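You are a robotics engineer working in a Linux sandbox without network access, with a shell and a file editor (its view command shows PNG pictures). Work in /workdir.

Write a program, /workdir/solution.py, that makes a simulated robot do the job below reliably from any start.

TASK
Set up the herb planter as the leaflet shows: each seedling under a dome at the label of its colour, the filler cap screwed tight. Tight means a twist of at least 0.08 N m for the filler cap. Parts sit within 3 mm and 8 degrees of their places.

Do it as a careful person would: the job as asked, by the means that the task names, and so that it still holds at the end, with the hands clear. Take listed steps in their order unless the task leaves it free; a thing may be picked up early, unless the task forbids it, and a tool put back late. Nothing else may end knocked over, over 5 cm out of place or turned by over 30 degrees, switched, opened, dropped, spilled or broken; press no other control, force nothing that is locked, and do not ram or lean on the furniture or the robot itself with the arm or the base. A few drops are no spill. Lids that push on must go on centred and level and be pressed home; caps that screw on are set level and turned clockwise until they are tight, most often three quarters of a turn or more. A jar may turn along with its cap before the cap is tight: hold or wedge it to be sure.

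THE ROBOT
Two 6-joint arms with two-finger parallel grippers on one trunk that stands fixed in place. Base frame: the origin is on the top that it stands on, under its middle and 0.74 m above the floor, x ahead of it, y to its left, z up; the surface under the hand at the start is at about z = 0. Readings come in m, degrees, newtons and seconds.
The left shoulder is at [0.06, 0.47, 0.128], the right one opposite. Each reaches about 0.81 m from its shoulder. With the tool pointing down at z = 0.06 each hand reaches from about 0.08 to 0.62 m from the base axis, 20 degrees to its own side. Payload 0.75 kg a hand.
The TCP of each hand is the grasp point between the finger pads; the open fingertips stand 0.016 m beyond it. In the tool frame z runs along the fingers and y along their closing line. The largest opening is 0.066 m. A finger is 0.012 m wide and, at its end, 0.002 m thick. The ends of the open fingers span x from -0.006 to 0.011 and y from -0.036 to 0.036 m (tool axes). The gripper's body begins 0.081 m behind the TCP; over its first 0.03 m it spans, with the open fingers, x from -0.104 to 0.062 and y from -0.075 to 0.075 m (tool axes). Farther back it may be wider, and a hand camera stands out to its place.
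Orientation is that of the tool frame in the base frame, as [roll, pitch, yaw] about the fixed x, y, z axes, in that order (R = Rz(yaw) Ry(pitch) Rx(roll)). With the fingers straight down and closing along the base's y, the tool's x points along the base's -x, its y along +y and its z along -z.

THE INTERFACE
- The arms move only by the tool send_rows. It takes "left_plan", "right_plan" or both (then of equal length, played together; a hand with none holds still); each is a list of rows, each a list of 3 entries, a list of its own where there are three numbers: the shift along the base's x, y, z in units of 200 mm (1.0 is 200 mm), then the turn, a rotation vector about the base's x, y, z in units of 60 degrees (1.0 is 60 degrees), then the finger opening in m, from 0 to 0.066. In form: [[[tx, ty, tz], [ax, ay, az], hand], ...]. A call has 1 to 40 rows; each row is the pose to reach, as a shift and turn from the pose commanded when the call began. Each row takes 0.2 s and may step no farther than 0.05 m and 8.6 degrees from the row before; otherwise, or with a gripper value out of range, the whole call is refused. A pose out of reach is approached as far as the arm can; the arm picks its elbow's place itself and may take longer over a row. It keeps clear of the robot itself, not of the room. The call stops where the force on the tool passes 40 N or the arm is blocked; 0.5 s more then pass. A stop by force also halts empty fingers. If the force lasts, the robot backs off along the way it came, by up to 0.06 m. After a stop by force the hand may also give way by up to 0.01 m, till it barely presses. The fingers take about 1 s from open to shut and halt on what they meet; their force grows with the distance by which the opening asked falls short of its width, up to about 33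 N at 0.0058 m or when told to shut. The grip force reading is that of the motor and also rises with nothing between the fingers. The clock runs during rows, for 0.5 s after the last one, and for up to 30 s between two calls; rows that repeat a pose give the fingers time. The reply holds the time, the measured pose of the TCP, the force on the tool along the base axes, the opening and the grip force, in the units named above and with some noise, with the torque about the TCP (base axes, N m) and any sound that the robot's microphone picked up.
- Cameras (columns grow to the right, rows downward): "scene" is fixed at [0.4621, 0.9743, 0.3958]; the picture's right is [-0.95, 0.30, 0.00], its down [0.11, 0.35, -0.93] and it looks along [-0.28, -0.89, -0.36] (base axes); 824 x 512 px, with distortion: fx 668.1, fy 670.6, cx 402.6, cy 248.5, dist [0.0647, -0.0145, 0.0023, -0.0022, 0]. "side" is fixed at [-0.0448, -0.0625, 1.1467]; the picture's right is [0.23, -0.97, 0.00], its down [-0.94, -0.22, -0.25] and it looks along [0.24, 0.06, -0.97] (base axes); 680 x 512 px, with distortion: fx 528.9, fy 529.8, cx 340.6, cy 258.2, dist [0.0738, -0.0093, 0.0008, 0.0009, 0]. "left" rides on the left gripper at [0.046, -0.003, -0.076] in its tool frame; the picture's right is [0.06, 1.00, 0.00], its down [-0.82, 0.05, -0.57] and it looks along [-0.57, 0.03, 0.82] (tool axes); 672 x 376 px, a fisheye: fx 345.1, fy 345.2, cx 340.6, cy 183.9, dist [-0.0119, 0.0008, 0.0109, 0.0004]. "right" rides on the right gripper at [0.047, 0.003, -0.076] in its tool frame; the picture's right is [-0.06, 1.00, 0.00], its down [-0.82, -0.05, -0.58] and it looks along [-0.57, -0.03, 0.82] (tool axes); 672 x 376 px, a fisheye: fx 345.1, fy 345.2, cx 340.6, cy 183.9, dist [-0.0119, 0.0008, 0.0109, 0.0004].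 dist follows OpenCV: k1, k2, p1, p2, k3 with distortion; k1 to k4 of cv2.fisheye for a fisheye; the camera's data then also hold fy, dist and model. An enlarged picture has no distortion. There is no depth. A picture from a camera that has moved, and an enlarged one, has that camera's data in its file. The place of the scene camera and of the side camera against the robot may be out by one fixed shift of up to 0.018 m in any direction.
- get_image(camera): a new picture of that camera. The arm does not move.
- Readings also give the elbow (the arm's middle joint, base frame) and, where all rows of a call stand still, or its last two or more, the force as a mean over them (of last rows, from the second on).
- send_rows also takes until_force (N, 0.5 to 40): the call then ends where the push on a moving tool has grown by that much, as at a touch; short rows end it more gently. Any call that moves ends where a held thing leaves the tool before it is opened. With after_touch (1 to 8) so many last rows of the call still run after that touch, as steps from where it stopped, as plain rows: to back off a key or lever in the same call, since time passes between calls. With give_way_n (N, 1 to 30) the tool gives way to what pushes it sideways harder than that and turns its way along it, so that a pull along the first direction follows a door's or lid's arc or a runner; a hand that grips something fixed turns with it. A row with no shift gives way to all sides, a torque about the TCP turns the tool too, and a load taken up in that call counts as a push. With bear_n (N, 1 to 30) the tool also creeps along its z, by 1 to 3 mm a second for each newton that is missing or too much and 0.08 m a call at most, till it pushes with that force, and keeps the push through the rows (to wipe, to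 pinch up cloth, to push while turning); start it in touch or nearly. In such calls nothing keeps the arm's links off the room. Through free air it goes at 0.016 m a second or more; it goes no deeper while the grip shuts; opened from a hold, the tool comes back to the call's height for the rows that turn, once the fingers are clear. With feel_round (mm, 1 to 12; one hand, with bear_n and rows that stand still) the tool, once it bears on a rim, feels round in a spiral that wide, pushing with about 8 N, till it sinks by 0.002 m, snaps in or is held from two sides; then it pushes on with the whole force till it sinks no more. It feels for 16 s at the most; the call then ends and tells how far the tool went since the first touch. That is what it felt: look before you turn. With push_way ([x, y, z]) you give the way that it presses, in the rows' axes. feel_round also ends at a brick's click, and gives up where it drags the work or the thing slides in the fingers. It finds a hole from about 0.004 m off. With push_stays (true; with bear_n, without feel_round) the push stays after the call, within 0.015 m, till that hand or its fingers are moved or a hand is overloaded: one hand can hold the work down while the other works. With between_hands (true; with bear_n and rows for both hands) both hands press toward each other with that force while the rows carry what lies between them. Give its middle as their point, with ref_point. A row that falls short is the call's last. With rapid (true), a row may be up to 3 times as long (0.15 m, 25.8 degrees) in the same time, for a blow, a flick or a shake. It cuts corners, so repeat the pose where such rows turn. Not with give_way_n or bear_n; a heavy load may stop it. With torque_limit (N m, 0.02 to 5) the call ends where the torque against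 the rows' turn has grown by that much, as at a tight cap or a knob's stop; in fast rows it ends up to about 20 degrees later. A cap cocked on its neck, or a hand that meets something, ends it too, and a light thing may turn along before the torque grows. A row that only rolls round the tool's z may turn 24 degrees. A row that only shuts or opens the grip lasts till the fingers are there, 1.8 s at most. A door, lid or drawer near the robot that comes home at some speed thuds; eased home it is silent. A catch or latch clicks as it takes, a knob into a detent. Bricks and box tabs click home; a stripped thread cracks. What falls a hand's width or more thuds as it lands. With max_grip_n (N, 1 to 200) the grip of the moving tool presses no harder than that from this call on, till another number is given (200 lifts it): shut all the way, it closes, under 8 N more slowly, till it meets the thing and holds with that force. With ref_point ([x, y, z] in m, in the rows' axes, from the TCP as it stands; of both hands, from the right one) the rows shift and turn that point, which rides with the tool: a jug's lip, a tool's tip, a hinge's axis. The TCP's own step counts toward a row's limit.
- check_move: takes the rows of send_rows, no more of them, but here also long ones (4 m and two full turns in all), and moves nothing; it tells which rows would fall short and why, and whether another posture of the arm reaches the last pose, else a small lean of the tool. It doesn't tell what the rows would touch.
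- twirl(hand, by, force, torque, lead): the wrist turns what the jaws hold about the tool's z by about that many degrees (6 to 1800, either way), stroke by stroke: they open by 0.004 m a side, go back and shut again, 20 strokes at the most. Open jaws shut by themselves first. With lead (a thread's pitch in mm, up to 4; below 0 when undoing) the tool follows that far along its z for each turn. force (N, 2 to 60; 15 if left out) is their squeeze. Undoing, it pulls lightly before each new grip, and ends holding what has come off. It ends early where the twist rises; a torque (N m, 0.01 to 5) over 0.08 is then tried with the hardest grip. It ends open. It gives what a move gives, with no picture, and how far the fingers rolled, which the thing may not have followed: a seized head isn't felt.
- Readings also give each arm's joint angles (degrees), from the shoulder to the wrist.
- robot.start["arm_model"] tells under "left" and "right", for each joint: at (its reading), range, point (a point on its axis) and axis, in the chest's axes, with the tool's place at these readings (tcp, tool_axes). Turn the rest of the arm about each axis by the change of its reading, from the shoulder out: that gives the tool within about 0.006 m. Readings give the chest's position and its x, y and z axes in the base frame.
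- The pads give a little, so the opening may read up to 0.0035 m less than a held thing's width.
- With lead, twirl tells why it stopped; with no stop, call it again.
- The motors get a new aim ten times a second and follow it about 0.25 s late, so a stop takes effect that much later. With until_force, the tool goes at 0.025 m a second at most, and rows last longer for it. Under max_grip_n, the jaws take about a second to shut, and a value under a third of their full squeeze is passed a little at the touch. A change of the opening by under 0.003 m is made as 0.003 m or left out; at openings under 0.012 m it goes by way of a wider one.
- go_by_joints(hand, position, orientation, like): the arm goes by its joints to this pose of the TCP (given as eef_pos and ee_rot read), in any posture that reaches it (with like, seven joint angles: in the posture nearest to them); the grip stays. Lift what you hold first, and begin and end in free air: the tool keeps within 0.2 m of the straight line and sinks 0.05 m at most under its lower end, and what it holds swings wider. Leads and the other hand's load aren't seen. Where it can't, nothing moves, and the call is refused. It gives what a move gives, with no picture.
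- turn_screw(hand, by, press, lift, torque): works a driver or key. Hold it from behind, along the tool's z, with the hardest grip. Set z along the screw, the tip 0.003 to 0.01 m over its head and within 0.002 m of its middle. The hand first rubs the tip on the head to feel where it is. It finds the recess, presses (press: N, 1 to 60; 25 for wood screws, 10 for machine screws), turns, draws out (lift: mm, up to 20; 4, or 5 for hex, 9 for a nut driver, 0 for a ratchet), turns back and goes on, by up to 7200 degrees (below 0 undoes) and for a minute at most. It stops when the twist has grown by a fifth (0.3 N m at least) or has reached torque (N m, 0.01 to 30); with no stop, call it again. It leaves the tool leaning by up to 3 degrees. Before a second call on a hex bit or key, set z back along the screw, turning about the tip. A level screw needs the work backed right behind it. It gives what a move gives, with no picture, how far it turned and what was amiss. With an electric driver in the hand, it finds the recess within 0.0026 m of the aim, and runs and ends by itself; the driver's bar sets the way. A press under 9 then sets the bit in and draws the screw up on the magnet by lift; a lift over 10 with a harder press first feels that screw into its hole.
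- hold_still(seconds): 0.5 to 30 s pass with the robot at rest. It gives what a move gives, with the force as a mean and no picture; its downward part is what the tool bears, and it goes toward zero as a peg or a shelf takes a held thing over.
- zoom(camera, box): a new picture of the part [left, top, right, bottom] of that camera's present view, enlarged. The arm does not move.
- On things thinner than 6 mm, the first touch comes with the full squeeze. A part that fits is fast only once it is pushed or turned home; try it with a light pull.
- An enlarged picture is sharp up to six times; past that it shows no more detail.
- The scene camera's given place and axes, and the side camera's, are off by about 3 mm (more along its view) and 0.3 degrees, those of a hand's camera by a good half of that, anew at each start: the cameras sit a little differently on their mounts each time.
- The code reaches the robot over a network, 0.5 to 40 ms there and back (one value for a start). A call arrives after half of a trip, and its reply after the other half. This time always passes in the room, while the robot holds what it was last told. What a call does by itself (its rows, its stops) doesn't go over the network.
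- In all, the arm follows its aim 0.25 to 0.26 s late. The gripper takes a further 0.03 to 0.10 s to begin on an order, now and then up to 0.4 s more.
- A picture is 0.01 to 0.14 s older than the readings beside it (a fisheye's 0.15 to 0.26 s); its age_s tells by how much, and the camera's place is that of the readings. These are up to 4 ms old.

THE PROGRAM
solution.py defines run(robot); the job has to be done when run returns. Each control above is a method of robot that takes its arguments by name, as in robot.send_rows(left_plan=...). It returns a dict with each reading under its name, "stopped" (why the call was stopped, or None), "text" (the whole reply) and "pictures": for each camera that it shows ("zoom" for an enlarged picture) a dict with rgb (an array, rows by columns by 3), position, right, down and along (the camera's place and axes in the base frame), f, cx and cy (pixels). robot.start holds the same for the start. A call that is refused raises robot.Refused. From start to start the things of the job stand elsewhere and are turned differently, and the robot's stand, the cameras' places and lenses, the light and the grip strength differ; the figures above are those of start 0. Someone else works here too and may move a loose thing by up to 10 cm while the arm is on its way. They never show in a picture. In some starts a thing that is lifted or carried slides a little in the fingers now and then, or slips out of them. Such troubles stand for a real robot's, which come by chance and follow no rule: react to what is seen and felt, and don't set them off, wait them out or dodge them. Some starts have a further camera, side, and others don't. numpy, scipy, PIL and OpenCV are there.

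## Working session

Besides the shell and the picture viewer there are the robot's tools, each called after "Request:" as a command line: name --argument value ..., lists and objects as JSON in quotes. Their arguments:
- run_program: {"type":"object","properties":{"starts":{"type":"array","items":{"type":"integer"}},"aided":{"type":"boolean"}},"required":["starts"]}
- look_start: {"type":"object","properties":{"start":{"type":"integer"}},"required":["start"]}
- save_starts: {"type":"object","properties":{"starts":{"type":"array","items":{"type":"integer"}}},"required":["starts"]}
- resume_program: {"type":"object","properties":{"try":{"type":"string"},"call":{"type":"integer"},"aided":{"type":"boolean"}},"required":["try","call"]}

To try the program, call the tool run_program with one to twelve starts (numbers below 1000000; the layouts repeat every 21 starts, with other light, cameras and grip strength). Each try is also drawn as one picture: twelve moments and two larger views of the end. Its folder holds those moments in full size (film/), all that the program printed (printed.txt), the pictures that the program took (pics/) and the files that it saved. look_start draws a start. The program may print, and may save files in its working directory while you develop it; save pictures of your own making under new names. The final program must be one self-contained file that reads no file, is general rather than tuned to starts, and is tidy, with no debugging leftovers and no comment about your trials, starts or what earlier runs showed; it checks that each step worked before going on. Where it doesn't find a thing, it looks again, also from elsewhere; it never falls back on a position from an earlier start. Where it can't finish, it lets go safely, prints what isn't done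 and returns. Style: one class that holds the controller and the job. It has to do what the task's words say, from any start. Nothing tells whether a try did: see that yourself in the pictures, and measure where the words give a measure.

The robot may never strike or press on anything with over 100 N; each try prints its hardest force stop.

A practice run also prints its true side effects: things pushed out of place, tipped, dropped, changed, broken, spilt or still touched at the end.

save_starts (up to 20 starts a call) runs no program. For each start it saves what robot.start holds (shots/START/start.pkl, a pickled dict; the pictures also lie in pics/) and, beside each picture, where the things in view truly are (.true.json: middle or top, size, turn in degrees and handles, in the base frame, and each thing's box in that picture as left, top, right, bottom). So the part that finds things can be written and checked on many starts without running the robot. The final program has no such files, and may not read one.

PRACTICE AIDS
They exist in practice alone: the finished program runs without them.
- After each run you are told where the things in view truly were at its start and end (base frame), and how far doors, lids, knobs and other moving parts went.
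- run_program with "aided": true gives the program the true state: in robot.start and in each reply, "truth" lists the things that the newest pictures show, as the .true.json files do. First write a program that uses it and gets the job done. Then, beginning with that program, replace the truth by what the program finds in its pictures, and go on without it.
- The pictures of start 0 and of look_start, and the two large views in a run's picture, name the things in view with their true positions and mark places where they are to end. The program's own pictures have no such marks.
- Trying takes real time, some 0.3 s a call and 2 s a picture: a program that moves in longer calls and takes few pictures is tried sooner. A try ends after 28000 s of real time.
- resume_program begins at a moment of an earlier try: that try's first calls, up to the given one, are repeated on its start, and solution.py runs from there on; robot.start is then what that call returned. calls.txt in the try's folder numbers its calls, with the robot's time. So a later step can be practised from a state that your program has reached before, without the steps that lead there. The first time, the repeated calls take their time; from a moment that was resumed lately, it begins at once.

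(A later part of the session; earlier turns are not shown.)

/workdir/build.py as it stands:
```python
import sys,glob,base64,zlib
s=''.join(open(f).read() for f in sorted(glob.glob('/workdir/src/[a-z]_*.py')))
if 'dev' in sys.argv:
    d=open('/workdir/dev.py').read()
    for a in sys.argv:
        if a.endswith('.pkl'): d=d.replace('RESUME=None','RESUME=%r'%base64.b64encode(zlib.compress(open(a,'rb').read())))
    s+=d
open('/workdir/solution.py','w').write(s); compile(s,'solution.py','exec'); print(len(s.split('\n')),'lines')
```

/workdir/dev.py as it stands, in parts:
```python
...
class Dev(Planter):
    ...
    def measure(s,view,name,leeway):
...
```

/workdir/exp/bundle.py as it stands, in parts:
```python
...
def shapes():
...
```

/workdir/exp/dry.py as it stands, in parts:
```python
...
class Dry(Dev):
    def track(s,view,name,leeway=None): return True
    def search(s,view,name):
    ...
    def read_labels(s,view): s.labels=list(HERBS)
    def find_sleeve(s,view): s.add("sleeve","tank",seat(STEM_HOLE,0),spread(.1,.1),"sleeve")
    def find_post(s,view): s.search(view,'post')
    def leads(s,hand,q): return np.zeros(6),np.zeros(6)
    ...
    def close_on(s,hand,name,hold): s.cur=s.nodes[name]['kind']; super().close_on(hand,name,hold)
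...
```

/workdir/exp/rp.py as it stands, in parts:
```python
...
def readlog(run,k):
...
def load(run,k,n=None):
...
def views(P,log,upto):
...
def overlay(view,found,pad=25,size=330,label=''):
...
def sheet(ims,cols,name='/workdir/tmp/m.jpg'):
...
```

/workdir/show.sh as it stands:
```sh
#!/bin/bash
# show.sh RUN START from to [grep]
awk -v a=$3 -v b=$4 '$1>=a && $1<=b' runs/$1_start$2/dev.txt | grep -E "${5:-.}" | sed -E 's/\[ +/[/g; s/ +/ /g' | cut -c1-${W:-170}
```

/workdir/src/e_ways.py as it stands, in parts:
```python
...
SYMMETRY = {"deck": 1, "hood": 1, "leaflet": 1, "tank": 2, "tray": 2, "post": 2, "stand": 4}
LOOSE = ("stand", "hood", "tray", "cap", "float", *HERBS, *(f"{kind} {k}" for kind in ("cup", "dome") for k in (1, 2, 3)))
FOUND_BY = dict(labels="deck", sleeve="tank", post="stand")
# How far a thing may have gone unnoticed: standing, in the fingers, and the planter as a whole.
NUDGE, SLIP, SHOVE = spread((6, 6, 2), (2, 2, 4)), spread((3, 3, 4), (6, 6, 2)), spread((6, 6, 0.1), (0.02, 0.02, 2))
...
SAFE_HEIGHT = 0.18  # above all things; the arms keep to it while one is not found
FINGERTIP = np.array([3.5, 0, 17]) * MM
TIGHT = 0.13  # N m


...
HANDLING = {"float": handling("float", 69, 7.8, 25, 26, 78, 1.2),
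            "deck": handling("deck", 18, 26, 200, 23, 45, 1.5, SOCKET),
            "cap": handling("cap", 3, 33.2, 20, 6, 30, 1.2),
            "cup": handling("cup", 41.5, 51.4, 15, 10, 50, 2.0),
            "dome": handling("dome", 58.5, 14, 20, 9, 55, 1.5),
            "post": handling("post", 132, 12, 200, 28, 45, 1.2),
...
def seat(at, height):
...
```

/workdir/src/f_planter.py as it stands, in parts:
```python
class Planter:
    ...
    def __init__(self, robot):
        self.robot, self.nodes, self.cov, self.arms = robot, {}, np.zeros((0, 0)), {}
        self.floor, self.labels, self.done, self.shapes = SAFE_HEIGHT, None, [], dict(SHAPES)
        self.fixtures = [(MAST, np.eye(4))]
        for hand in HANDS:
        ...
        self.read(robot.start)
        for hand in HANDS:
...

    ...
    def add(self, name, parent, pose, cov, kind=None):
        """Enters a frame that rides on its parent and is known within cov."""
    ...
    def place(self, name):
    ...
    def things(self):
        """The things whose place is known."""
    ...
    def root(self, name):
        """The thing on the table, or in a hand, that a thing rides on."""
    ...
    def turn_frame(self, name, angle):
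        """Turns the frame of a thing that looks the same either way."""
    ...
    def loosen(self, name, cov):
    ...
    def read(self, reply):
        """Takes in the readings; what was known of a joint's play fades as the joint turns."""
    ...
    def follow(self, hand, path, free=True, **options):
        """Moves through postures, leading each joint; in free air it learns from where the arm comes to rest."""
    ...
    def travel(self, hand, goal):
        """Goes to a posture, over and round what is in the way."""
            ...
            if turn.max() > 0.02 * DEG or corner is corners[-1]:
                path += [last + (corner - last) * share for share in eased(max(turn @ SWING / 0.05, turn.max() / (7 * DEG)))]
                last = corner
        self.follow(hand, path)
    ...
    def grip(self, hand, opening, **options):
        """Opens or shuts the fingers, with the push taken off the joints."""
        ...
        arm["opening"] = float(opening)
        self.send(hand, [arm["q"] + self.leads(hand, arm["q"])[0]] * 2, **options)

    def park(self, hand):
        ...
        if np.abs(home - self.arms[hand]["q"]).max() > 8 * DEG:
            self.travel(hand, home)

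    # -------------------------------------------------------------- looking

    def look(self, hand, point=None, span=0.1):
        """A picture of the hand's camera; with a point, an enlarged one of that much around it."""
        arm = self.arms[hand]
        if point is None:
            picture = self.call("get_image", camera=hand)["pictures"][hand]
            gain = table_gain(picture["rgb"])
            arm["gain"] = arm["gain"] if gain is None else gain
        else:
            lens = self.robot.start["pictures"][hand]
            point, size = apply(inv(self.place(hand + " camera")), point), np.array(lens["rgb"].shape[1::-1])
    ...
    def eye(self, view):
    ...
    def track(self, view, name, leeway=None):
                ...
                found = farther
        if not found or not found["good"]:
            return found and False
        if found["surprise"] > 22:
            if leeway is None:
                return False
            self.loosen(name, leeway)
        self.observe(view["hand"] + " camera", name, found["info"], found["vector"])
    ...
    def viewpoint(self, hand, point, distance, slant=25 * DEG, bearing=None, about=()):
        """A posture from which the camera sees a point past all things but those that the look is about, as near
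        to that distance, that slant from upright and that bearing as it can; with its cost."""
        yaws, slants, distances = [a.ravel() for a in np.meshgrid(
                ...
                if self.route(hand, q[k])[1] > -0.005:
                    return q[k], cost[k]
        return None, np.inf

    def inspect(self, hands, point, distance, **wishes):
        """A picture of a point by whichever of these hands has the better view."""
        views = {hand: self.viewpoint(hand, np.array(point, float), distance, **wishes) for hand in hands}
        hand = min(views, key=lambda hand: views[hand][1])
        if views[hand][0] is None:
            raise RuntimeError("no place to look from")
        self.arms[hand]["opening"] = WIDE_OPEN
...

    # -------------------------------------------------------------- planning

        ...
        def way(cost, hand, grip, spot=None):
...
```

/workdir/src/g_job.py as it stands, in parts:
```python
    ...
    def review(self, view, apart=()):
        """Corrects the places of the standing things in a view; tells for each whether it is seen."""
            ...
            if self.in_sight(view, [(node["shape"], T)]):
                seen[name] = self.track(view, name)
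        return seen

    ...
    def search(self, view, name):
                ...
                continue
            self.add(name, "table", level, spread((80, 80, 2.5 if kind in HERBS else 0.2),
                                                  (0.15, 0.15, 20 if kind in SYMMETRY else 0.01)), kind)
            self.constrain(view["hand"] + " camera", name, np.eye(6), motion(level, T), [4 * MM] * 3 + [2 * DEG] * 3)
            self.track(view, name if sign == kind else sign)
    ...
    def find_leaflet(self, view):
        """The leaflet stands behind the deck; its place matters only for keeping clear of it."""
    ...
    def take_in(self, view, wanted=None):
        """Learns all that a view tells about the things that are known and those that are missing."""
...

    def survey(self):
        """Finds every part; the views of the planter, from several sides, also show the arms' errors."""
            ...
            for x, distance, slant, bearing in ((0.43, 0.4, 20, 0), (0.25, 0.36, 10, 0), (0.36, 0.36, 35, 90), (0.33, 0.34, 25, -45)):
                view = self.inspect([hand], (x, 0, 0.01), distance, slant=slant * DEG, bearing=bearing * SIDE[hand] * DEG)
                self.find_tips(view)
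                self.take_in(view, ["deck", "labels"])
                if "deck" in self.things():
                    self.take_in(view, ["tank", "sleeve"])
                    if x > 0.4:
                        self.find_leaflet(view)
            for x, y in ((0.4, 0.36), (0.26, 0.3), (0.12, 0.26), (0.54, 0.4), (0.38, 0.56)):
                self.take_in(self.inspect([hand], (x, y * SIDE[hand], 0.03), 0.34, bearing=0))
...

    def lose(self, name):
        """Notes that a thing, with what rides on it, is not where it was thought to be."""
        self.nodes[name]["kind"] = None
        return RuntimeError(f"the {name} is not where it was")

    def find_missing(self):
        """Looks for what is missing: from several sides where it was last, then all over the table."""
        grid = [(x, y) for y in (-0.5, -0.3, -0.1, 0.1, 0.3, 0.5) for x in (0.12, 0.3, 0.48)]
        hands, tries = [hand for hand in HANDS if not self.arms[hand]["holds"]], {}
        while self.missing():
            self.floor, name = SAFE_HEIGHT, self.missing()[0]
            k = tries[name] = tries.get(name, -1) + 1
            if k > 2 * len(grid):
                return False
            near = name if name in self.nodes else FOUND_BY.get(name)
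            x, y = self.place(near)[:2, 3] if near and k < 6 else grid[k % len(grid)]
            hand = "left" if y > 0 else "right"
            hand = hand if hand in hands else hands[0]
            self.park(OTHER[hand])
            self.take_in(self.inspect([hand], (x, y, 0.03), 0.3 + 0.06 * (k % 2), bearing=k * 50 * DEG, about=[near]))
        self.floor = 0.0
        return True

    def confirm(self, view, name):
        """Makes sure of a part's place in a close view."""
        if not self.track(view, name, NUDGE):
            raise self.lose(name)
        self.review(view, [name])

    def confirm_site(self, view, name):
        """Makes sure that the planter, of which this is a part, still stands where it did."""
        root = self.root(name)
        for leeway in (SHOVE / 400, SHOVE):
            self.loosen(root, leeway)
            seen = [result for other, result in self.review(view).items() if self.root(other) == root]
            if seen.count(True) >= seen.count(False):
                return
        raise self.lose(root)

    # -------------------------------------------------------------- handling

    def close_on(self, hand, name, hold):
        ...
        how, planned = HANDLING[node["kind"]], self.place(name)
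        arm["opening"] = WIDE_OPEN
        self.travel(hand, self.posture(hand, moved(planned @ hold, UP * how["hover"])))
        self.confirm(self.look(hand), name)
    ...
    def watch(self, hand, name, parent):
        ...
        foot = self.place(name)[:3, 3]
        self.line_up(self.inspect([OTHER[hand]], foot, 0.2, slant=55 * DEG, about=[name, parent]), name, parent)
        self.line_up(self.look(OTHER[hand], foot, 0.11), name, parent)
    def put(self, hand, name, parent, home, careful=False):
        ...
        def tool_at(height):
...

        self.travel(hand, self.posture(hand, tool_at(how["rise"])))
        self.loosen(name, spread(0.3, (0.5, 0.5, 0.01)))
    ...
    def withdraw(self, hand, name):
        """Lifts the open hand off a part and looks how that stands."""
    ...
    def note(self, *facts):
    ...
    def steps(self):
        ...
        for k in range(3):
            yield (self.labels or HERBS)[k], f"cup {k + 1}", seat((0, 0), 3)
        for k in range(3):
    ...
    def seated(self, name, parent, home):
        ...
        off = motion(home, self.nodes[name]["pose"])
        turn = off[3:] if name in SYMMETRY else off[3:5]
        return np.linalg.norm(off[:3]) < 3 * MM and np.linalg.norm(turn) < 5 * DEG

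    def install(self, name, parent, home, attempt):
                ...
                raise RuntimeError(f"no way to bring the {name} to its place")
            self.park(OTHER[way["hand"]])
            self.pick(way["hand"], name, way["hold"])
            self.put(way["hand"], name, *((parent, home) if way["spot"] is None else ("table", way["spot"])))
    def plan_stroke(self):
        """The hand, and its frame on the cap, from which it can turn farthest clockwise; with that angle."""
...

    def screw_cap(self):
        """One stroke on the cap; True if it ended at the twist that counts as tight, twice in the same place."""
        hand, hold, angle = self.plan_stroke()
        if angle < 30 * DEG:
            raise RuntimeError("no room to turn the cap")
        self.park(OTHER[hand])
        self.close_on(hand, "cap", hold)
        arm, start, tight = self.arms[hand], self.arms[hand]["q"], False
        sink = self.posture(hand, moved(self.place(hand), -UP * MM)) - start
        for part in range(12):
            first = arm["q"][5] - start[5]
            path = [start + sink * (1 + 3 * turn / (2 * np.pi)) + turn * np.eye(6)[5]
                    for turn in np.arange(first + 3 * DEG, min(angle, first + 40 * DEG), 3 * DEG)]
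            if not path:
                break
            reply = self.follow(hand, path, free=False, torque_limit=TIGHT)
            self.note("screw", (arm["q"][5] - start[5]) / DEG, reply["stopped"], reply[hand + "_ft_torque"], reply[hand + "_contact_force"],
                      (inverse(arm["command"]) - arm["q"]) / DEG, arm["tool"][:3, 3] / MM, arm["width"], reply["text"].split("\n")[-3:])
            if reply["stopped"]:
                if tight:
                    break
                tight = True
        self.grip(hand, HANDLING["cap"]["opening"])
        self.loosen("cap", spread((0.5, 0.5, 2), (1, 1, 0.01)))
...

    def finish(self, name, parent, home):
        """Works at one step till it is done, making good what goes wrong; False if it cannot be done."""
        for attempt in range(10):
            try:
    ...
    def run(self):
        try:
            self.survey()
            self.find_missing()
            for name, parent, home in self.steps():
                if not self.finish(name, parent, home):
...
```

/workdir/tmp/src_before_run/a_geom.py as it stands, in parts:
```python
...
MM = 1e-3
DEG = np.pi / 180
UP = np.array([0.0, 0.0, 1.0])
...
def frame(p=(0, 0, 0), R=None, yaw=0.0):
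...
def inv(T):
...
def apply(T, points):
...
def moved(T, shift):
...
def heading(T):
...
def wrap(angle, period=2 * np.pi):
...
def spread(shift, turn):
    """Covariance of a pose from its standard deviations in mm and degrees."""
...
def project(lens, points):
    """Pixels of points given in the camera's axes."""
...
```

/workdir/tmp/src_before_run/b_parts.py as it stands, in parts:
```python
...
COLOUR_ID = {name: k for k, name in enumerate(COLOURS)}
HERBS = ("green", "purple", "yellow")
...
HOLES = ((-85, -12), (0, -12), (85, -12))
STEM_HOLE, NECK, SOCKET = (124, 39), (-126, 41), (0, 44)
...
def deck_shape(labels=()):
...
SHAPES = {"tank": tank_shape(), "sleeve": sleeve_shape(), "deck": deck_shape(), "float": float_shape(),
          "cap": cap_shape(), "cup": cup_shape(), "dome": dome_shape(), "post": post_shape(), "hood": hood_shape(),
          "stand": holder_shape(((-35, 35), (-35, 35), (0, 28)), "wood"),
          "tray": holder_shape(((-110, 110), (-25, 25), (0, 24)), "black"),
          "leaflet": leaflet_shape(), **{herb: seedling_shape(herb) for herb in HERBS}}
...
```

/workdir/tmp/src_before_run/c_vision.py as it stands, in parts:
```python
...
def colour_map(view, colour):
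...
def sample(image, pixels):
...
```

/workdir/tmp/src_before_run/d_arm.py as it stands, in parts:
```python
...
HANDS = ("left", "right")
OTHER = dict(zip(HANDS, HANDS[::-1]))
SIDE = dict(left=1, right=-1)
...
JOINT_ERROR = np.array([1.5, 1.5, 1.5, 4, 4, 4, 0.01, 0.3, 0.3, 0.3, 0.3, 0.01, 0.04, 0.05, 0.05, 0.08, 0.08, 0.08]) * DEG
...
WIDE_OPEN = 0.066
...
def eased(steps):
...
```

```bash
cd /workdir && cat > tmp/t.py <<'EOF'
exec(open('/workdir/exp/rp.py').read())
log=readlog('010',4)
for r in log:
    if r['n'] in(171,172,173,174,202,203,204):
        if 'left_plan' in r['args']:
            rows=np.array([a+b for a,b,c in r['args']['left_plan']]); print(r['n'],r['t'],len(rows),'dz last',np.diff(rows[-8:,2])*200,r['left_eef_pos'],r['left_joint angles'])
        else: p=r['pictures']['left']; print(r['n'],p['position'],p.get('age_s'))
EOF
python3 tmp/t.py; ./show.sh 010 4 0 173 "left offsets|(deck|tank) " | tail -32 | cut -c1-100 | awk 'NR<3||NR>22'; for k in 0 4 9 12; do awk '/ chi /{for(i=1;i<=NF;i++) if($i=="chi"){c=$(i+1); if(c>16) print FILENAME,$0}}' runs/010_start$k/dev.txt | sed -E 's/ +/ /g; s/runs.010_start//; s/.dev.txt//' | cut -c1-120 | grep -E "sh (0.[7-9]|1)"; done | head -30
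```

```text
171 452.7 10 dz last [10.7   9.82  7.18  2.78  0.    0.   -3.99] [0.2315, 0.2683, 0.1056] [49.2, -2.1, 0.0, 118.1, 0.6, 79.4, 4.7]
172 460.5 35 dz last [-0.52 -0.63 -0.72 -0.79 -0.84 -0.87 -0.87] [0.2247, -0.0412, 0.1893] [75.1, 31.6, 0.0, 52.2, -7.9, 87.4, -127.7]
173 463.6 13 dz last [ -0.25  -0.11 -24.64 -20.46   0.     0.    11.86] [0.2062, -0.093, 0.1386] [78.5, 40.7, 0.0, 46.4, -8.9, 81.2, -144.3]
174 [ 0.23 -0.11  0.22] 0.237
202 537.0 33 dz last [ 0.13  0.1   0.08  0.05  0.03  0.01 -0.01] [0.3229, 0.03, 0.1872] [61.8, 28.6, 0.0, 57.2, -6.8, 89.3, -107.4]
203 541.6 19 dz last [ -0.02  -0.03 -23.99 -19.85   0.     0.    11.66] [0.2079, -0.0937, 0.1481] [78.4, 40.8, 0.0, 44.4, -9.2, 82.6, -144.6]
204 [ 0.23 -0.11  0.23] 0.235
 68 204 195 STATE before deck 68
 68 204 195 PLAN deck right lean 0 cost 0.3 None
 116 311 303 deck True sh 0.86 len 326 shown 0.65 chi 0.6 d [-0.17 0.55 0.13] [0.03 0.08 0.04] err [
 116 311 303 tank True sh 1.00 len 32 shown 0.13 chi 0.2 d [0.14 -0.00 0.00] [-0.00 0.01 0.02] err [
 119 322 311 deck True sh 0.99 len 114 shown 0.14 chi 0.7 d [0.18 0.06 0.14] [-0.08 0.02 0.14] err [
 121 324 314 deck True sh 0.99 len 93 shown 0.11 chi 0.6 d [0.14 -0.17 0.20] [-0.11 0.03 0.06] err [
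 129 334 323 deck True sh 0.99 len 115 shown 0.14 chi 0.6 d [-0.06 0.08 -0.02] [-0.08 0.04 0.11] err
 131 336 326 deck True sh 0.98 len 89 shown 0.11 chi 0.6 d [-0.00 -0.09 0.08] [-0.08 0.08 0.08] err 
 145 376 379 deck True sh 1.00 len 96 shown 0.11 chi 0.5 d [0.32 -0.49 0.37] [-0.08 0.00 -0.05] err 
 148 393 391 deck True sh 0.99 len 117 shown 0.15 chi 1.0 d [-0.08 0.10 0.01] [-0.03 0.08 0.20] err 
 150 395 394 deck True sh 0.93 len 84 shown 0.11 chi 0.3 d [0.11 0.02 -0.03] [-0.03 -0.02 0.06] err 
 163 430 450 deck True sh 0.97 len 173 shown 0.23 chi 1.0 d [1.09 -0.06 0.42] [0.11 -0.02 0.14] err 
0 85 256 253 deck True sh 0.91 len 282 shown 0.29 chi 32.0 d [ 0.48 0.58 1.14] [ 0.24 -0.06 -0.14] err [ 4.36 1.12 4.59]
4 174 464 482 deck False sh 0.89 len 188 shown 0.28 chi 56.3 d [-1.06 0.55 -6.36] [-0.12 -0.06 -0.20] err [ 0.39 0.22 2.
4 174 464 483 deck False sh 0.89 len 188 shown 0.28 chi 45.0 d [-1.08 0.54 -6.35] [-0.11 -0.07 -0.20] err [ 0.39 0.22 2.
4 300 728 762 green True sh 0.83 len 41 shown 1.00 chi 30.2 d [ 0.76 0.61 -0.36] [-0.29 0.36 0.00] err [ 0.46 -0.45 -1.1
4 300 728 762 tray True sh 0.97 len 101 shown 0.41 chi 18.4 d [ 0.81 -0.36 -0.08] [ 0.14 -0.11 0.16] err [ 0.34 -0.76 0.
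4 305 741 772 tray True sh 0.93 len 98 shown 0.45 chi 18.9 d [ 0.81 -0.35 0.16] [ 0.11 0.09 0.31] err [ 0.35 -1.75 0.12]
4 307 743 775 tray True sh 0.97 len 98 shown 0.39 chi 19.8 d [ 0.88 -0.19 0.10] [ 0.06 0.08 0.33] err [ 0.35 -1.74 0.11]
4 312 756 784 tray False sh 0.97 len 102 shown 0.44 chi 45.2 d [ 1.13 -0.57 -0.13] [ 0.15 0.00 0.41] err [-0.64 -1.74 0.
4 314 758 787 tray False sh 0.96 len 99 shown 0.40 chi 29.2 d [ 0.53 -0.51 -0.27] [ 0.08 -0.01 0.49] err [-0.65 -1.75 0.
4 320 767 795 tray False sh 0.98 len 100 shown 0.43 chi 33.8 d [ 1.10 -0.39 0.10] [ 0.09 -0.08 0.49] err [-0.65 -1.76 0.
4 322 770 798 tray False sh 0.98 len 101 shown 0.40 chi 42.2 d [ 1.11 -0.48 0.04] [ 0.12 -0.04 0.50] err [-0.65 -1.76 0.
12 9 38 32 tank False sh 0.95 len 92 shown 0.70 chi 58.8 d [-5.68 0.61 -1.21] [ 0.02 -0.95 -0.28] err [-13.19 -3.61 -0.0
```

```bash
cd /workdir && ./show.sh 010 12 0 44 "FOUND|offsets|  =" | cut -c1-120; ./show.sh 010 12 45 999 "FOUND|look" | awk '{printf "%s:%s(%d,%d) ", $1,$5,substr($7,2),$8}' | cut -c1-1500; ls runs/010_start12/v | wc -l
```

```text
 5 24 18 FOUND deck [400.07 -49.71 -0.00] err [-1.94 5.29 3.20] tilt 0.0/0 yaw 1.6
 7 31 26 FOUND tank [223.47 -68.59 -0.03] err [-8.53 -1.59 -0.03] tilt 0.0/0 yaw -0.9
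 13 50 45 FOUND hood [655.32 244.25 -0.00] err [-6.97 -11.23 -0.00] tilt 0.0/0 yaw -0.9
 13 50 46 FOUND tray [368.22 245.08 0.01] err [-7.78 -5.92 0.01] tilt 0.0/0 yaw -1.3
 13 50 46 FOUND green [366.77 168.76 2.53] err [-9.23 -7.24 -1.97] tilt 0.0/0
 13 50 47 FOUND yellow [368.19 244.56 3.01] err [-7.81 -6.44 -1.49] tilt 0.0/0
 17 67 66 FOUND purple [161.36 359.35 0.78] err [-7.65 -1.65 0.28] tilt 0.0/0
 17 67 66 FOUND cup 1 [144.01 217.02 -0.01] err [-8.99 -1.98 -0.01] tilt 0.0/0
 17 67 67 FOUND cup 2 [64.00 86.13 -0.02] err [-11.01 -0.87 -0.02] tilt 0.0/0
 34 129 124 FOUND stand [377.24 -491.88 -0.02] err [-2.76 -0.88 -0.02] tilt 0.0/0 yaw -0.2
 34 129 124 FOUND cap [446.60 -392.20 -0.02] err [-2.40 -1.20 -0.02] tilt 0.0/0
 34 129 124 FOUND float [326.13 -253.42 -0.01] err [-1.87 -0.42 -0.51] tilt 0.0/0
 34 129 125 FOUND dome 1 [314.67 -331.94 -0.01] err [-2.33 -0.94 -0.51] tilt 0.0/0
 36 136 131 FOUND dome 2 [216.28 -286.16 -0.01] err [-2.73 -0.16 -0.51] tilt 0.0/0
 36 136 132 FOUND dome 3 [233.47 -434.75 -0.00] err [-2.53 -0.75 -0.50] tilt 0.0/0
 44 164 155 left offsets [0.30 -0.40 -0.02 -1.17 0.46 3.21] base [1.19 0.91 1.78] mount [0.82 -1.33 -0.72]
 44 164 155 right offsets [0.06 0.10 -0.10 0.05 -1.53 -3.64] base [-6.78 -1.17 0.51] mount [0.83 0.49 0.46]
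 44 164 155 = leaflet table [519.01 -145.36 0.00] yaw -96.0 
 44 164 155 = deck table [399.57 -55.45 -0.01] yaw 89.6 err [-2.47 -0.45 3.19] tilt 0.1/0 yaw -0.4
 44 164 155 = tank table [229.38 -67.74 0.13] yaw 92.6 err [-2.60 -0.75 0.13] tilt 0.0/0 yaw -0.4
 44 164 155 = sleeve tank [123.96 38.92 -0.00] yaw -0.0 
 44 164 155 = hood table [661.18 254.21 0.01] yaw -95.9 err [-1.16 -1.74 0.01] tilt 0.0/0 yaw 0.1
 44 164 155 = tray table [374.50 250.37 -0.03] yaw 89.5 
 44 164 155 = green table [373.53 175.10 4.26] yaw 0.0 err [-2.46 -0.90 -0.24] tilt 0.0/0
 44 164 155 = yellow table [374.22 250.16 3.96] yaw 0.0 err [-1.77 -0.85 -0.54] tilt 0.0/0
 44 164 155 = purple table [165.95 361.73 0.94] yaw 0.0 err [-3.06 0.74 0.44] tilt 0.0/0
 44 164 155 = cup 1 table [150.60 219.25 0.00] yaw -0.0 err [-2.40 0.25 0.00] tilt 0.0/0
 44 164 155 = cup 2 table [72.59 87.46 -0.07] yaw -0.0 err [-2.42 0.46 -0.07] tilt 0.0/0
 44 164 155 = stand table [377.75 -492.44 -0.03] yaw 73.8 err [-2.25 -1.44 -0.03] tilt 0.0/0 yaw -0.2
 44 164 155 = cap table [446.88 -392.28 -0.02] yaw -0.0 err [-2.12 -1.28 -0.02] tilt 0.0/0
 44 164 155 = float table [326.00 -253.71 -0.01] yaw -0.0 err [-1.99 -0.72 -0.51] tilt 0.0/0
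 44 164 155 = dome 1 table [314.75 -331.98 0.01] yaw -0.0 err [-2.27 -0.98 -0.49] tilt 0.0/0
 44 164 155 = post stand [0.00 0.00 4.00] yaw 90.0 err [-2.25 -1.44 -0.03] tilt 0.0/0 yaw 89.8
 44 164 155 = dome 2 table [216.46 -286.38 -0.01] yaw -0.0 err [-2.56 -0.38 -0.51] tilt 0.0/0
 44 164 155 = dome 3 table [233.63 -434.90 -0.00] yaw -0.0 err [-2.38 -0.90 -0.50] tilt 0.0/0
46:right(324,-58) 48:right(331,-128) 50:right(403,-130) 52:right(274,-17) 54:right(328,-78) 56:right(353,-142) 58:right(79,-36) 60:right(162,-67) 62:right(429,-154) 65:left(122,196) 67:left(251,151) 69:left(345,97) 71:left(157,360) 71:cup(50,186) 73:left(275,394) 75:left(412,319) 78:left(169,582) 80:left(319,566) 82:left(412,569) 85:right(209,-443) 87:right(366,-427) 89:right(458,-430) 92:right(208,-346) 94:right(236,-340) 96:right(432,-388) 98:right(159,-161) 100:right(158,-104) 102:right(431,-155) 105:left(121,196) 107:left(251,152) 109:left(345,97) 111:left(156,361) 113:left(276,394) 115:left(411,319) 118:left(169,582) 120:left(320,568) 122:left(412,568) 125:right(209,-443) 128:right(325,-58) 130:right(332,-127) 132:right(403,-129) 134:right(274,-16) 136:right(329,-77) 138:right(352,-142) 140:right(79,-38) 142:right(162,-67) 144:right(431,-154) 147:left(120,196) 149:left(252,151) 151:left(345,98) 153:left(157,361) 155:left(276,393) 157:left(411,320) 160:left(168,581) 162:left(319,567) 164:left(411,568) 167:right(208,-444) 169:right(367,-427) 171:right(457,-429) 174:right(207,-346) 176:right(237,-340) 178:right(433,-388) 180:right(159,-162) 182:right(157,-102) 184:right(429,-155) 187:left(120,195) 189:left(252,150) 191:left(345,99) 193:left(156,361) 195:left(276,394) 197:left(412,319) 200:left(168,582) 202:left(320,568) 204:left(411,568) 207:right(209,-442) 
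92
```

```bash
cd /workdir && python3 pv.py 3 0.4 010:12:5 010:12:7 010:12:9 010:12:11 010:12:15 010:12:17 010:12:26 010:12:28 010:12:30 && echo ok
```

```text
ok
```

View /workdir/tmp/m.jpg

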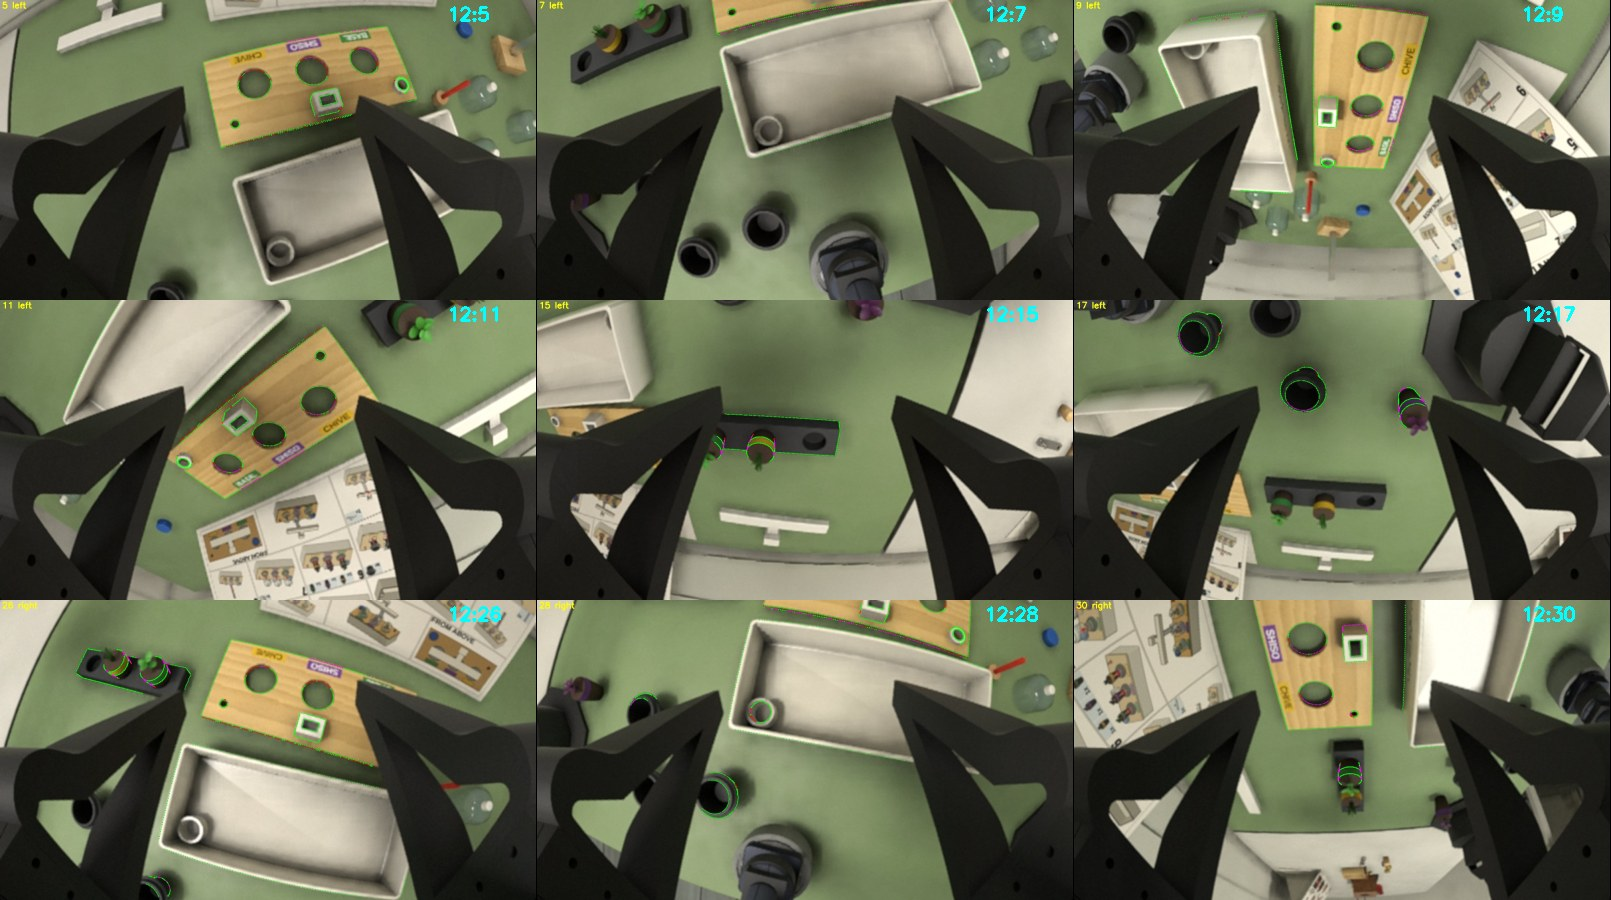

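```bash
cd /workdir && cat > tmp/t.py <<'EOF'
exec(open('/workdir/exp/rp.py').read())
ims=[]
for run,k in (('010',0),('010',4),('010',9),('010',12)):
    P,log=load(run,k); c=0
    for n,v in views(P,log,12):
        P.take_in(v,['deck'])
        if 'deck' not in P.things() or c>1: continue
        pose=inv(P.eye(v))@P.place('deck')
        across = np.stack(np.meshgrid(np.arange(-24, 25, 2), np.arange(-59, -47, 2), 14), -1).reshape(-1, 3)
        px = project(v["lens"], apply(pose, (across + np.array([[[x, 0, 0]] for x, _ in HOLES])) * MM))
        votes = np.array([(sample(colour_map(v, COLOUR_ID[herb]), px) > 0.5).mean(1) for herb in HERBS])
        rgb=np.median(sample(v['rgb'],px),1); L=np.log(rgb+4)
        print(k,n,votes.diagonal(),votes.max()-votes.diagonal().max(),'r',L[:,0]-L[:,1],'b',L[:,2]-L[:,1]); c+=1
EOF
python3 tmp/t.py;  grep -h " post " runs/010_start{0,4,9,12}/dev.txt | grep "  =" | sed -E 's/ +/ /g' | cut -c1-120 | uniq -w 10
```

```text
0 5 [0.12 0.47 1.  ] 0.0 r [-0.21  0.12  0.23] b [-0.36  0.12 -1.17]
0 7 [0.11 0.43 1.  ] 0.0 r [-0.16  0.14  0.21] b [-0.26  0.14 -1.17]
4 5 [0.15 0.45 0.27] 0.0 r [-0.18  0.11  0.02] b [-0.26  0.15 -0.4 ]
4 7 [0.1  0.39 0.  ] 0.0 r [-0.14  0.13  0.01] b [-0.29  0.11 -0.41]
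9 6 [0.19 0.   0.82] 0.0 r [-0.16 -0.01  0.21] b [-0.26 -0.12 -1.12]
9 8 [0.07 0.43 1.  ] 0.0 r [-0.2   0.13  0.21] b [-0.53  0.12 -1.28]
12 5 [0.1  0.45 1.  ] 0.0 r [-0.14  0.15  0.22] b [-0.27  0.15 -1.15]
12 7 [0. 0. 0.] 0.0 r [0.17 0.18 0.19] b [-0.44 -0.38 -0.46]
 44 153 145 = post stand [ 0.00 0.00 4.00] yaw 0.0 err [ 8.77 2.21 -0.01] tilt 0.0/0 yaw 0.3
 335 830 843 = post stand [-0.06 -0.00 4.03] yaw -0.1 err [ 7.93 2.16 0.00] tilt 0.3/0 yaw 0.0
 44 159 146 = post stand [ 0.00 0.00 4.00] yaw 90.0 err [ 0.11 -0.55 0.01] tilt 0.0/0 yaw -0.3
 327 786 807 = post stand [ 0.00 0.00 4.00] yaw 90.0 err [ 1.18 -0.08 -0.04] tilt 0.0/0 yaw -0.3
 45 166 153 = post stand [ 0.07 0.05 4.04] yaw 90.0 err [ 3.26 -0.29 0.06] tilt 0.5/0 yaw 0.2
 248 814 710 = post stand [-0.10 0.04 4.17] yaw 89.7 err [ 2.61 -0.90 0.26] tilt 0.1/0 yaw -0.2
 44 164 155 = post stand [ 0.00 0.00 4.00] yaw 90.0 err [-2.25 -1.44 -0.03] tilt 0.0/0 yaw 89.8
 208 707 608 = post stand [-0.00 0.88 4.34] yaw 89.9 err [-5.06 -1.35 0.44] tilt 1.4/0 yaw 89.9
```

```bash
cd /workdir && cat > tmp/t.py <<'EOF'
exec(open('/workdir/exp/rp.py').read())
ims=[]
for run,k,a,b in (('010',12,44,100),):
    P,log=load(run,k); t=[t for t in log[0]['truth'] if t['name']=='lamp post'][0]
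    for n,v in views(P,log,b):
        if n<37: P.take_in(v,['deck','tank','stand'])
        elif n>80: P.review(v,['post'])
        if 'stand' not in P.things() or 40<n<80: continue
        y0=wrap(t['yaw']*DEG-heading(P.place('stand')),np.pi); y0=np.round(y0/(np.pi/2))*np.pi/2; fs=[]
        for yaw in (y0,y0+np.pi/2):
            P.add("post", "stand", frame([0, 0, 4 * MM], yaw=yaw), spread((0.5, 0.5, 0.3), (0.8, 0.8, 2)), "post")
            fs.append(P.measure(v,'post',spread(.3,.3)))
        P.nodes['post']['kind']=None
        if all(f and f['shown']>.6 for f in fs): ims+=[overlay(v,f,label='%d %s'%(n,'TF'[i]),size=320,pad=8) for i,f in enumerate(fs)]
sheet(ims[:12],4); print(len(ims))
EOF
python3 tmp/t.py
```

```text
4
```

View /workdir/tmp/m.jpg

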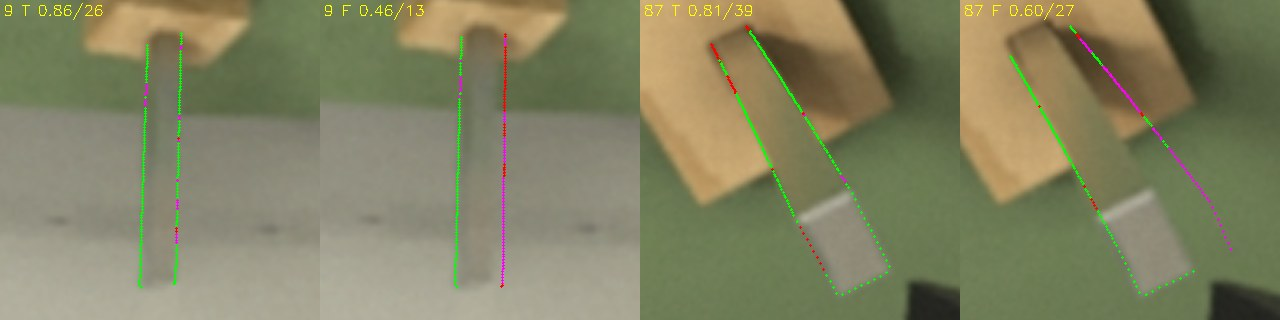

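```bash
cd /workdir && python3 - <<'EOF'
s=open('src/g_job.py').read()
def sub(a,b,new):
    global s
    i=s.index(a); j=s.index(b,i); s=s[:i]+new+s[j:]
def rep(a,b):
    global s
    assert a in s,a
    s=s.replace(a,b)
rep('''                seen[name] = self.track(view, name)
        return seen''','''                seen[name] = self.track(view, name)
        return seen''')
rep('''            self.add(name, "table", level, spread((80, 80, 2.5 if kind in HERBS else 0.2),
                                                  (0.15, 0.15, 20 if kind in SYMMETRY else 0.01)), kind)
''','''            turn = heading(self.place(name)) - heading(T) if name in self.nodes else 0
            alike = frame(yaw=turn - wrap(turn, 2 * np.pi / SYMMETRY.get(kind, 24)))
            level, T = level @ alike, T @ alike
            self.add(name, "table", level, spread((80, 80, 2.5 if kind in HERBS else 0.2),
                                                  (0.15, 0.15, 20 if kind in SYMMETRY else 0.01)), kind)
''')
sub('    def find_sleeve','    def survey','''    def find_sleeve(self, bearing):
        """Turns the tank's frame so that its sleeve, a bright rim round a dark hole, is under the deck's small hole."""
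        contrasts = []
        for side in (1, -1):
            home = seat(np.multiply(STEM_HOLE, side), 0)
            view = self.inspect(HANDS, apply(self.place("tank") @ home, UP * 0.034), 0.22, slant=15 * DEG, bearing=bearing)
            self.review(view)
            pose, ring = inv(self.eye(view)) @ self.place("tank") @ home, SHAPES["sleeve"]["edges"]["P"]
            rim, hole = [sample(view["rgb"], project(view["lens"], apply(pose, ring * [k, k, 1]))[None]).sum(-1)
                         for k in (1.12, 0.8)]
            contrasts.append(np.percentile(np.log((rim + 9) / (hole + 9)), 35))
        self.note("sleeve", contrasts)
        if max(contrasts) > max(min(contrasts), 0) + 0.1:
            self.turn_frame("tank", np.pi * np.argmax(contrasts))
            self.add("sleeve", "tank", seat(STEM_HOLE, 0), spread((0.2, 0.2, 0.05), 0.01), "sleeve")

    def find_post(self, bearing):
        """The post stands in the middle of its stand, one way or the other."""
        top, shares = apply(self.place("stand"), UP * 0.15), []
        view = self.inspect(self.free_hands(), top, 0.2, slant=30 * DEG, bearing=bearing)
        self.review(view)
        view = self.look(view["hand"], top, 0.09)
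        for yaw in (0, np.pi / 2):
            self.add("post", "stand", frame([0, 0, 4 * MM], yaw=yaw), spread((0.5, 0.5, 0.3), (0.5, 0.5, 2)), "post")
            found = self.measure(view, "post", spread(0.3, 0.1))
            shares.append(found["share"] if found else np.nan)
        self.nodes["post"].update(pose=frame([0, 0, 4 * MM], yaw=np.argmax(shares) * np.pi / 2), kind=None)
        self.note("post", shares)
        if np.max(shares) > max(np.min(shares) + 0.15, 0.6):
            self.nodes["post"]["kind"] = "post"
            self.track(view, "post")

    def read_labels(self, view):
        """The labels' colours along the deck; their lettering pales them, so they are told apart by rank."""
        pose = inv(self.eye(view)) @ self.place("deck")
        across = np.stack(np.meshgrid(np.arange(-24, 25, 2), np.arange(-59, -47, 2), 14), -1).reshape(-1, 3)
        pixels = project(view["lens"], apply(pose, (across + np.array([[[x, 0, 0]] for x, _ in HOLES])) * MM))
        colours = np.log(sample(view["rgb"], pixels).mean(1) + 4)
        red, blue = (colours[:, [0, 2]] - colours[:, [1]]).T
        places = [red.argmin(), blue.argmax(), blue.argmin()]
        if sorted(places) == [0, 1, 2] and red.min() < -0.08 and blue.max() > 0.04 and blue.min() < -0.8:
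            self.labels = [HERBS[places.index(k)] for k in range(3)]
            self.nodes["deck"]["shape"] = self.shapes["deck"] = deck_shape(self.labels)

    def missing(self):
        found = [name for name, node in self.nodes.items() if node["kind"]] + ["labels"] * bool(self.labels)
        return [name for name in ("deck", "labels", "tank", *LOOSE, "sleeve", "post") if name not in found]

    def take_in(self, view, wanted=("deck", "tank", *LOOSE)):
        """Learns all that a view tells about the things that are known and those that are missing."""
        self.review(view)
        for name in wanted:
            if name in self.missing() and (name == "deck" or "deck" in self.nodes):
                self.search(view, name)
        if "deck" in self.things() and not self.labels:
            self.read_labels(view)

''')
rep('''                self.take_in(view, ["deck", "labels"])
                if "deck" in self.things():
                    self.take_in(view, ["tank", "sleeve"])
                    if x > 0.4:
                        self.find_leaflet(view)
''','''                self.take_in(view, ["deck", "tank"])
                if x > 0.4 and "deck" in self.things():
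                    self.find_leaflet(view)
''')
sub('    def lose','    def confirm(','''    def lose(self, name):
        """Notes that a thing, with what rides on it, is not where it was thought to be."""
        self.nodes[name]["kind"] = None
        self.gone.discard(name)
        return RuntimeError(f"the {name} is not where it was")

    def look_again(self, view, name):
        """Tries whether a lost thing shows at its old place after all, by itself or by what rides on it."""
        self.nodes[name]["kind"] = name.split()[0]
        if not self.track(view, "deck" if name == "tank" and "deck" in self.done else name, NUDGE):
            self.lose(name)

    def find_missing(self):
        """Looks for what is missing: from several sides where it was last, then all over the table."""
        grid = [(x, y, 0.03) for y in (-0.5, -0.3, -0.1, 0.1, 0.3, 0.5) for x in (0.12, 0.3, 0.48)]
        tries = {}
        for name in list(self.gone):
            self.lose(name)
        while self.missing():
            self.floor, name = SAFE_HEIGHT, self.missing()[0]
            k = tries[name] = tries.get(name, -1) + 1
            if k > len(grid) + 6:
                return False
            bearing, known = k * 50 * DEG, "deck" if name == "labels" else name
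            if name == "sleeve" and name not in self.nodes:
                self.find_sleeve(bearing)
            elif name == "post" and self.nodes.get(name, dict(parent="stand"))["parent"] == "stand":
                self.find_post(bearing)
            else:
                near = known in self.nodes and k < 6
                point = apply(self.place(known), SHAPES[known.split()[0]]["middle"]) if near else grid[k % len(grid)]
                view = self.inspect(self.free_hands(), point, 0.28 + 0.08 * (k % 2), bearing=bearing, about=[known])
                if near and name in self.nodes:
                    self.look_again(view, name)
                self.take_in(view)
        self.floor = 0.0
        return True

''')
rep('''        if not self.track(view, name, NUDGE):
            raise self.lose(name)
        self.review(view, [name])
''','''        if not self.track(view, name, NUDGE):
            if self.root(name) == "stand":
                self.lose("stand")
            raise self.lose(name)
        self.review(view, [name])
''')
sub('    def confirm_site','    # -------------------------------------------------------------- handling','''    def confirm_site(self, view, name):
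        """Makes sure that the planter, of which this is a part, still stands where it did."""
        for leeway, play in ((SHOVE / 400, 0), (SHOVE / 10, 3), (SHOVE, 6)):
            self.loosen("tank", leeway)
            self.loosen(view["hand"], np.diag(np.r_[np.zeros(12), play * JOINT_ERROR[12:]] ** 2))
            seen = [result for other, result in self.review(view).items() if other in ("tank", "deck", name)]
            if True in seen or False not in seen:
                return
        raise self.lose("tank")

''')
rep('''        arm["opening"] = WIDE_OPEN
        self.travel(hand, self.posture(hand, moved(planned @ hold''','''        self.make_way(hand)
        arm["opening"] = WIDE_OPEN
        self.travel(hand, self.posture(hand, moved(planned @ hold''')
rep('''        self.travel(hand, self.posture(hand, tool_at(how["rise"])))''','''        self.make_way(hand)
        self.travel(hand, self.posture(hand, tool_at(how["rise"])))''')
rep('''            self.park(OTHER[way["hand"]])
''','')
rep('''        self.park(OTHER[hand])
        self.close_on(hand, "cap", hold)''','''        self.close_on(hand, "cap", hold)''')
rep('''seat((0, 0), 3)''','''seat((0, 0), 4)''')
rep('''        turn = off[3:] if name in SYMMETRY else off[3:5]
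        return np.linalg.norm(off[:3]) < 3 * MM and np.linalg.norm(turn) < 5 * DEG''','''        turn = off[3:] if name in SYMMETRY else off[3:5]
        return np.linalg.norm([*off[:2], max(off[2], 0)]) < 2.6 * MM and np.linalg.norm(turn) < 5 * DEG''')
sub('    def screw_cap','    def finish','''    def screw_cap(self):
        """One stroke on the cap; True if the cap is then down on the deck and has twice stood the twist."""
        hand, hold, angle = self.plan_stroke()
        if angle < 30 * DEG:
            raise RuntimeError("no room to turn the cap")
        self.close_on(hand, "cap", hold)
        arm, start, stops = self.arms[hand], self.arms[hand]["q"], []
        sink = self.posture(hand, moved(self.place(hand), -UP * MM)) - start
        while len(stops) < 2 or stops[-1] - stops[-2] > 8 * DEG:
            turns = np.arange(arm["q"][5] - start[5], angle, 3 * DEG)[1:]
            path = [start + sink * (1 + CAP_PITCH * turn / (2 * np.pi)) + turn * np.eye(6)[5] for turn in turns]
            if not path or not self.follow(hand, path, free=False, torque_limit=TIGHT)["stopped"]:
                stops = []
                break
            stops.append(arm["q"][5] - start[5])
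        self.note("screw", (arm["q"][5] - start[5]) / DEG, np.array(stops) / DEG)
        self.grip(hand, HANDLING["cap"]["opening"])
        self.loosen("cap", spread((0.5, 0.5, 2), (1, 1, 0.01)))
        self.loosen("tank", SHOVE / 4)
        self.withdraw(hand, "cap")
        return bool(stops) and self.nodes["cap"]["pose"][2, 3] < 15.6 * MM

''')
rep("for attempt in range(10):","for attempt in range(14):")
rep('''            self.survey()
            self.find_missing()
''','''            self.survey()
''')
rep('''                return False
                if not self.seated''','''                return False
                if not self.seated''')
rep('''yield (self.labels or HERBS)[k]''','''yield (self.labels or HERBS)[k]''')
open('src/g_job.py','w').write(s)

s=open('src/f_planter.py').read()
rep('''        self.floor, self.labels, self.done, self.shapes = SAFE_HEIGHT, None, [], dict(SHAPES)
''','''        self.floor, self.labels, self.shapes, self.gone, self.done = SAFE_HEIGHT, None, dict(SHAPES), set(), []
''')
rep('''                path += [last + (corner - last) * share for share in eased(max(turn @ SWING / 0.05, turn.max() / (7 * DEG)))]
''','''                steps = max(turn @ SWING / 0.05, np.sqrt(turn @ SWING / 0.005), turn.max() / (7 * DEG))
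                path += [last + (corner - last) * share for share in eased(steps)]
''')
rep('''self.leads(hand, arm["q"])[0]] * 2, **options)''','''self.leads(hand, arm["q"])[0]] * (4 if opening else 9), **options)''')
rep('''            self.travel(hand, home)
''','''            self.travel(hand, home)

    def make_way(self, hand):
        """Parks the other arm, and this one first if it bars that."""
        try:
            self.park(OTHER[hand])
        except RuntimeError:
            self.park(hand)
            self.park(OTHER[hand])

    def free_hands(self):
        return [hand for hand in HANDS if not self.arms[hand]["holds"]]
''')
rep('''        if not found or not found["good"]:
            return found and False
''','''        if not found or not found["good"]:
            if found and found["share"] < 0.15 and found["shown"] > 0.7 and self.nodes[name]["parent"] == "table":
                self.gone.add(name)
            return found and False
        self.gone.discard(name)
''')
rep('''        """A picture of a point by whichever of these hands has the better view."""
        views =''','''        """A picture of a point by whichever of these hands has the better view."""
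        if len(hands) > 1:
            hands = [min(hands, key=lambda hand: -SIDE[hand] * point[1])]
            self.make_way(hands[0])
        views =''')
sub('    def inspect','    # -------------------------------------------------------------- planning','''    def inspect(self, hand, point, distance, **wishes):
        """Goes to where the hand's camera sees a point, and takes a picture."""
        posture = self.viewpoint(hand, np.array(point, float), distance, **wishes)
        self.arms[hand]["opening"] = WIDE_OPEN
        self.travel(hand, posture)
        return self.look(hand)

    def nearer_hand(self, point):
        """The empty hand on a point's side, with the other arm out of its way."""
        hand = min(HANDS, key=lambda hand: (bool(self.arms[hand]["holds"]), -SIDE[hand] * point[1]))
        self.make_way(hand)
        return hand

''')
rep('''
    def free_hands(self):
        return [hand for hand in HANDS if not self.arms[hand]["holds"]]
''','')
rep('''                    return q[k], cost[k]
        return None, np.inf''','''                    return q[k]
        raise RuntimeError("no place to look from")''')
rep('''and that bearing as it can; with its cost."""''','''and that bearing as it can."""''')
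open('src/f_planter.py','w').write(s)

s=open('src/g_job.py').read()
rep('''            view = self.inspect(HANDS, apply(self.place("tank") @ home, UP * 0.034), 0.22, slant=15 * DEG, bearing=bearing)
''','''            top = apply(self.place("tank") @ home, UP * 0.034)
            view = self.inspect(self.nearer_hand(top), top, 0.24, slant=15 * DEG, bearing=bearing)
''')
rep('self.inspect(self.free_hands(), top,','self.inspect(self.nearer_hand(top), top,')
rep('self.inspect(self.free_hands(), point,','self.inspect(self.nearer_hand(point), point,')
rep('self.inspect([hand],','self.inspect(hand,')
rep('self.inspect([OTHER[hand]],','self.inspect(OTHER[hand],')
open('src/g_job.py','w').write(s)

s=open('src/e_ways.py').read()
rep('''FOUND_BY = dict(labels="deck", sleeve="tank", post="stand")
''','')
rep('''TIGHT = 0.13  # N m
''','''TIGHT, CAP_PITCH = 0.13, 3.3  # the twist that the cap must stand (N m), and how far it sinks in a turn (mm)
''')
open('src/e_ways.py','w').write(s)
s=open('exp/dry.py').read()
rep("def find_sleeve(s,view): s.add","def find_sleeve(s,view): super().find_sleeve(view); s.add")
rep("def find_post(s,view): s.search(view,'post')","def find_post(s,view): super().find_post(view); s.search(view,'post')\n    def screw_cap(s): super().screw_cap(); return True")
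open('exp/dry.py','w').write(s)
EOF
python3 build.py dev && python3 exp/dry.py 12 && grep -E "PLAN|FAILED|TROUBLE" tmp/dev.txt | cut -c1-100 | tail -8
```

```text
1879 lines
hood: no way to bring the hood to its place
hood: no way to bring the hood to its place
hood: no way to bring the hood to its place
hood: no way to bring the hood to its place
hood: no way to bring the hood to its place
hood: no way to bring the hood to its place
hood: no way to bring the hood to its place
hood: no way to bring the hood to its place
hood: no way to bring the hood to its place
hood: no way to bring the hood to its place
hood: no way to bring the hood to its place
hood: no way to bring the hood to its place
hood: no way to bring the hood to its place
hood: no way to bring the hood to its place
Not done: hood
calls 379 real 106
 376     0    90 TROUBLE RuntimeError: no way to bring the hood to its place
 376     0    95 PLAN hood left lean 60 cost inf None
 376     0    95 TROUBLE RuntimeError: no way to bring the hood to its place
 376     0   101 PLAN hood left lean 60 cost inf None
 376     0   101 TROUBLE RuntimeError: no way to bring the hood to its place
 376     0   105 PLAN hood left lean 60 cost inf None
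 376     0   105 TROUBLE RuntimeError: no way to bring the hood to its place
 376     0   105 FAILED hood [ 662.34  255.92 -134.00] [ -0.00  -0.00 -96.00] {'name': 'lamp hood', 
```

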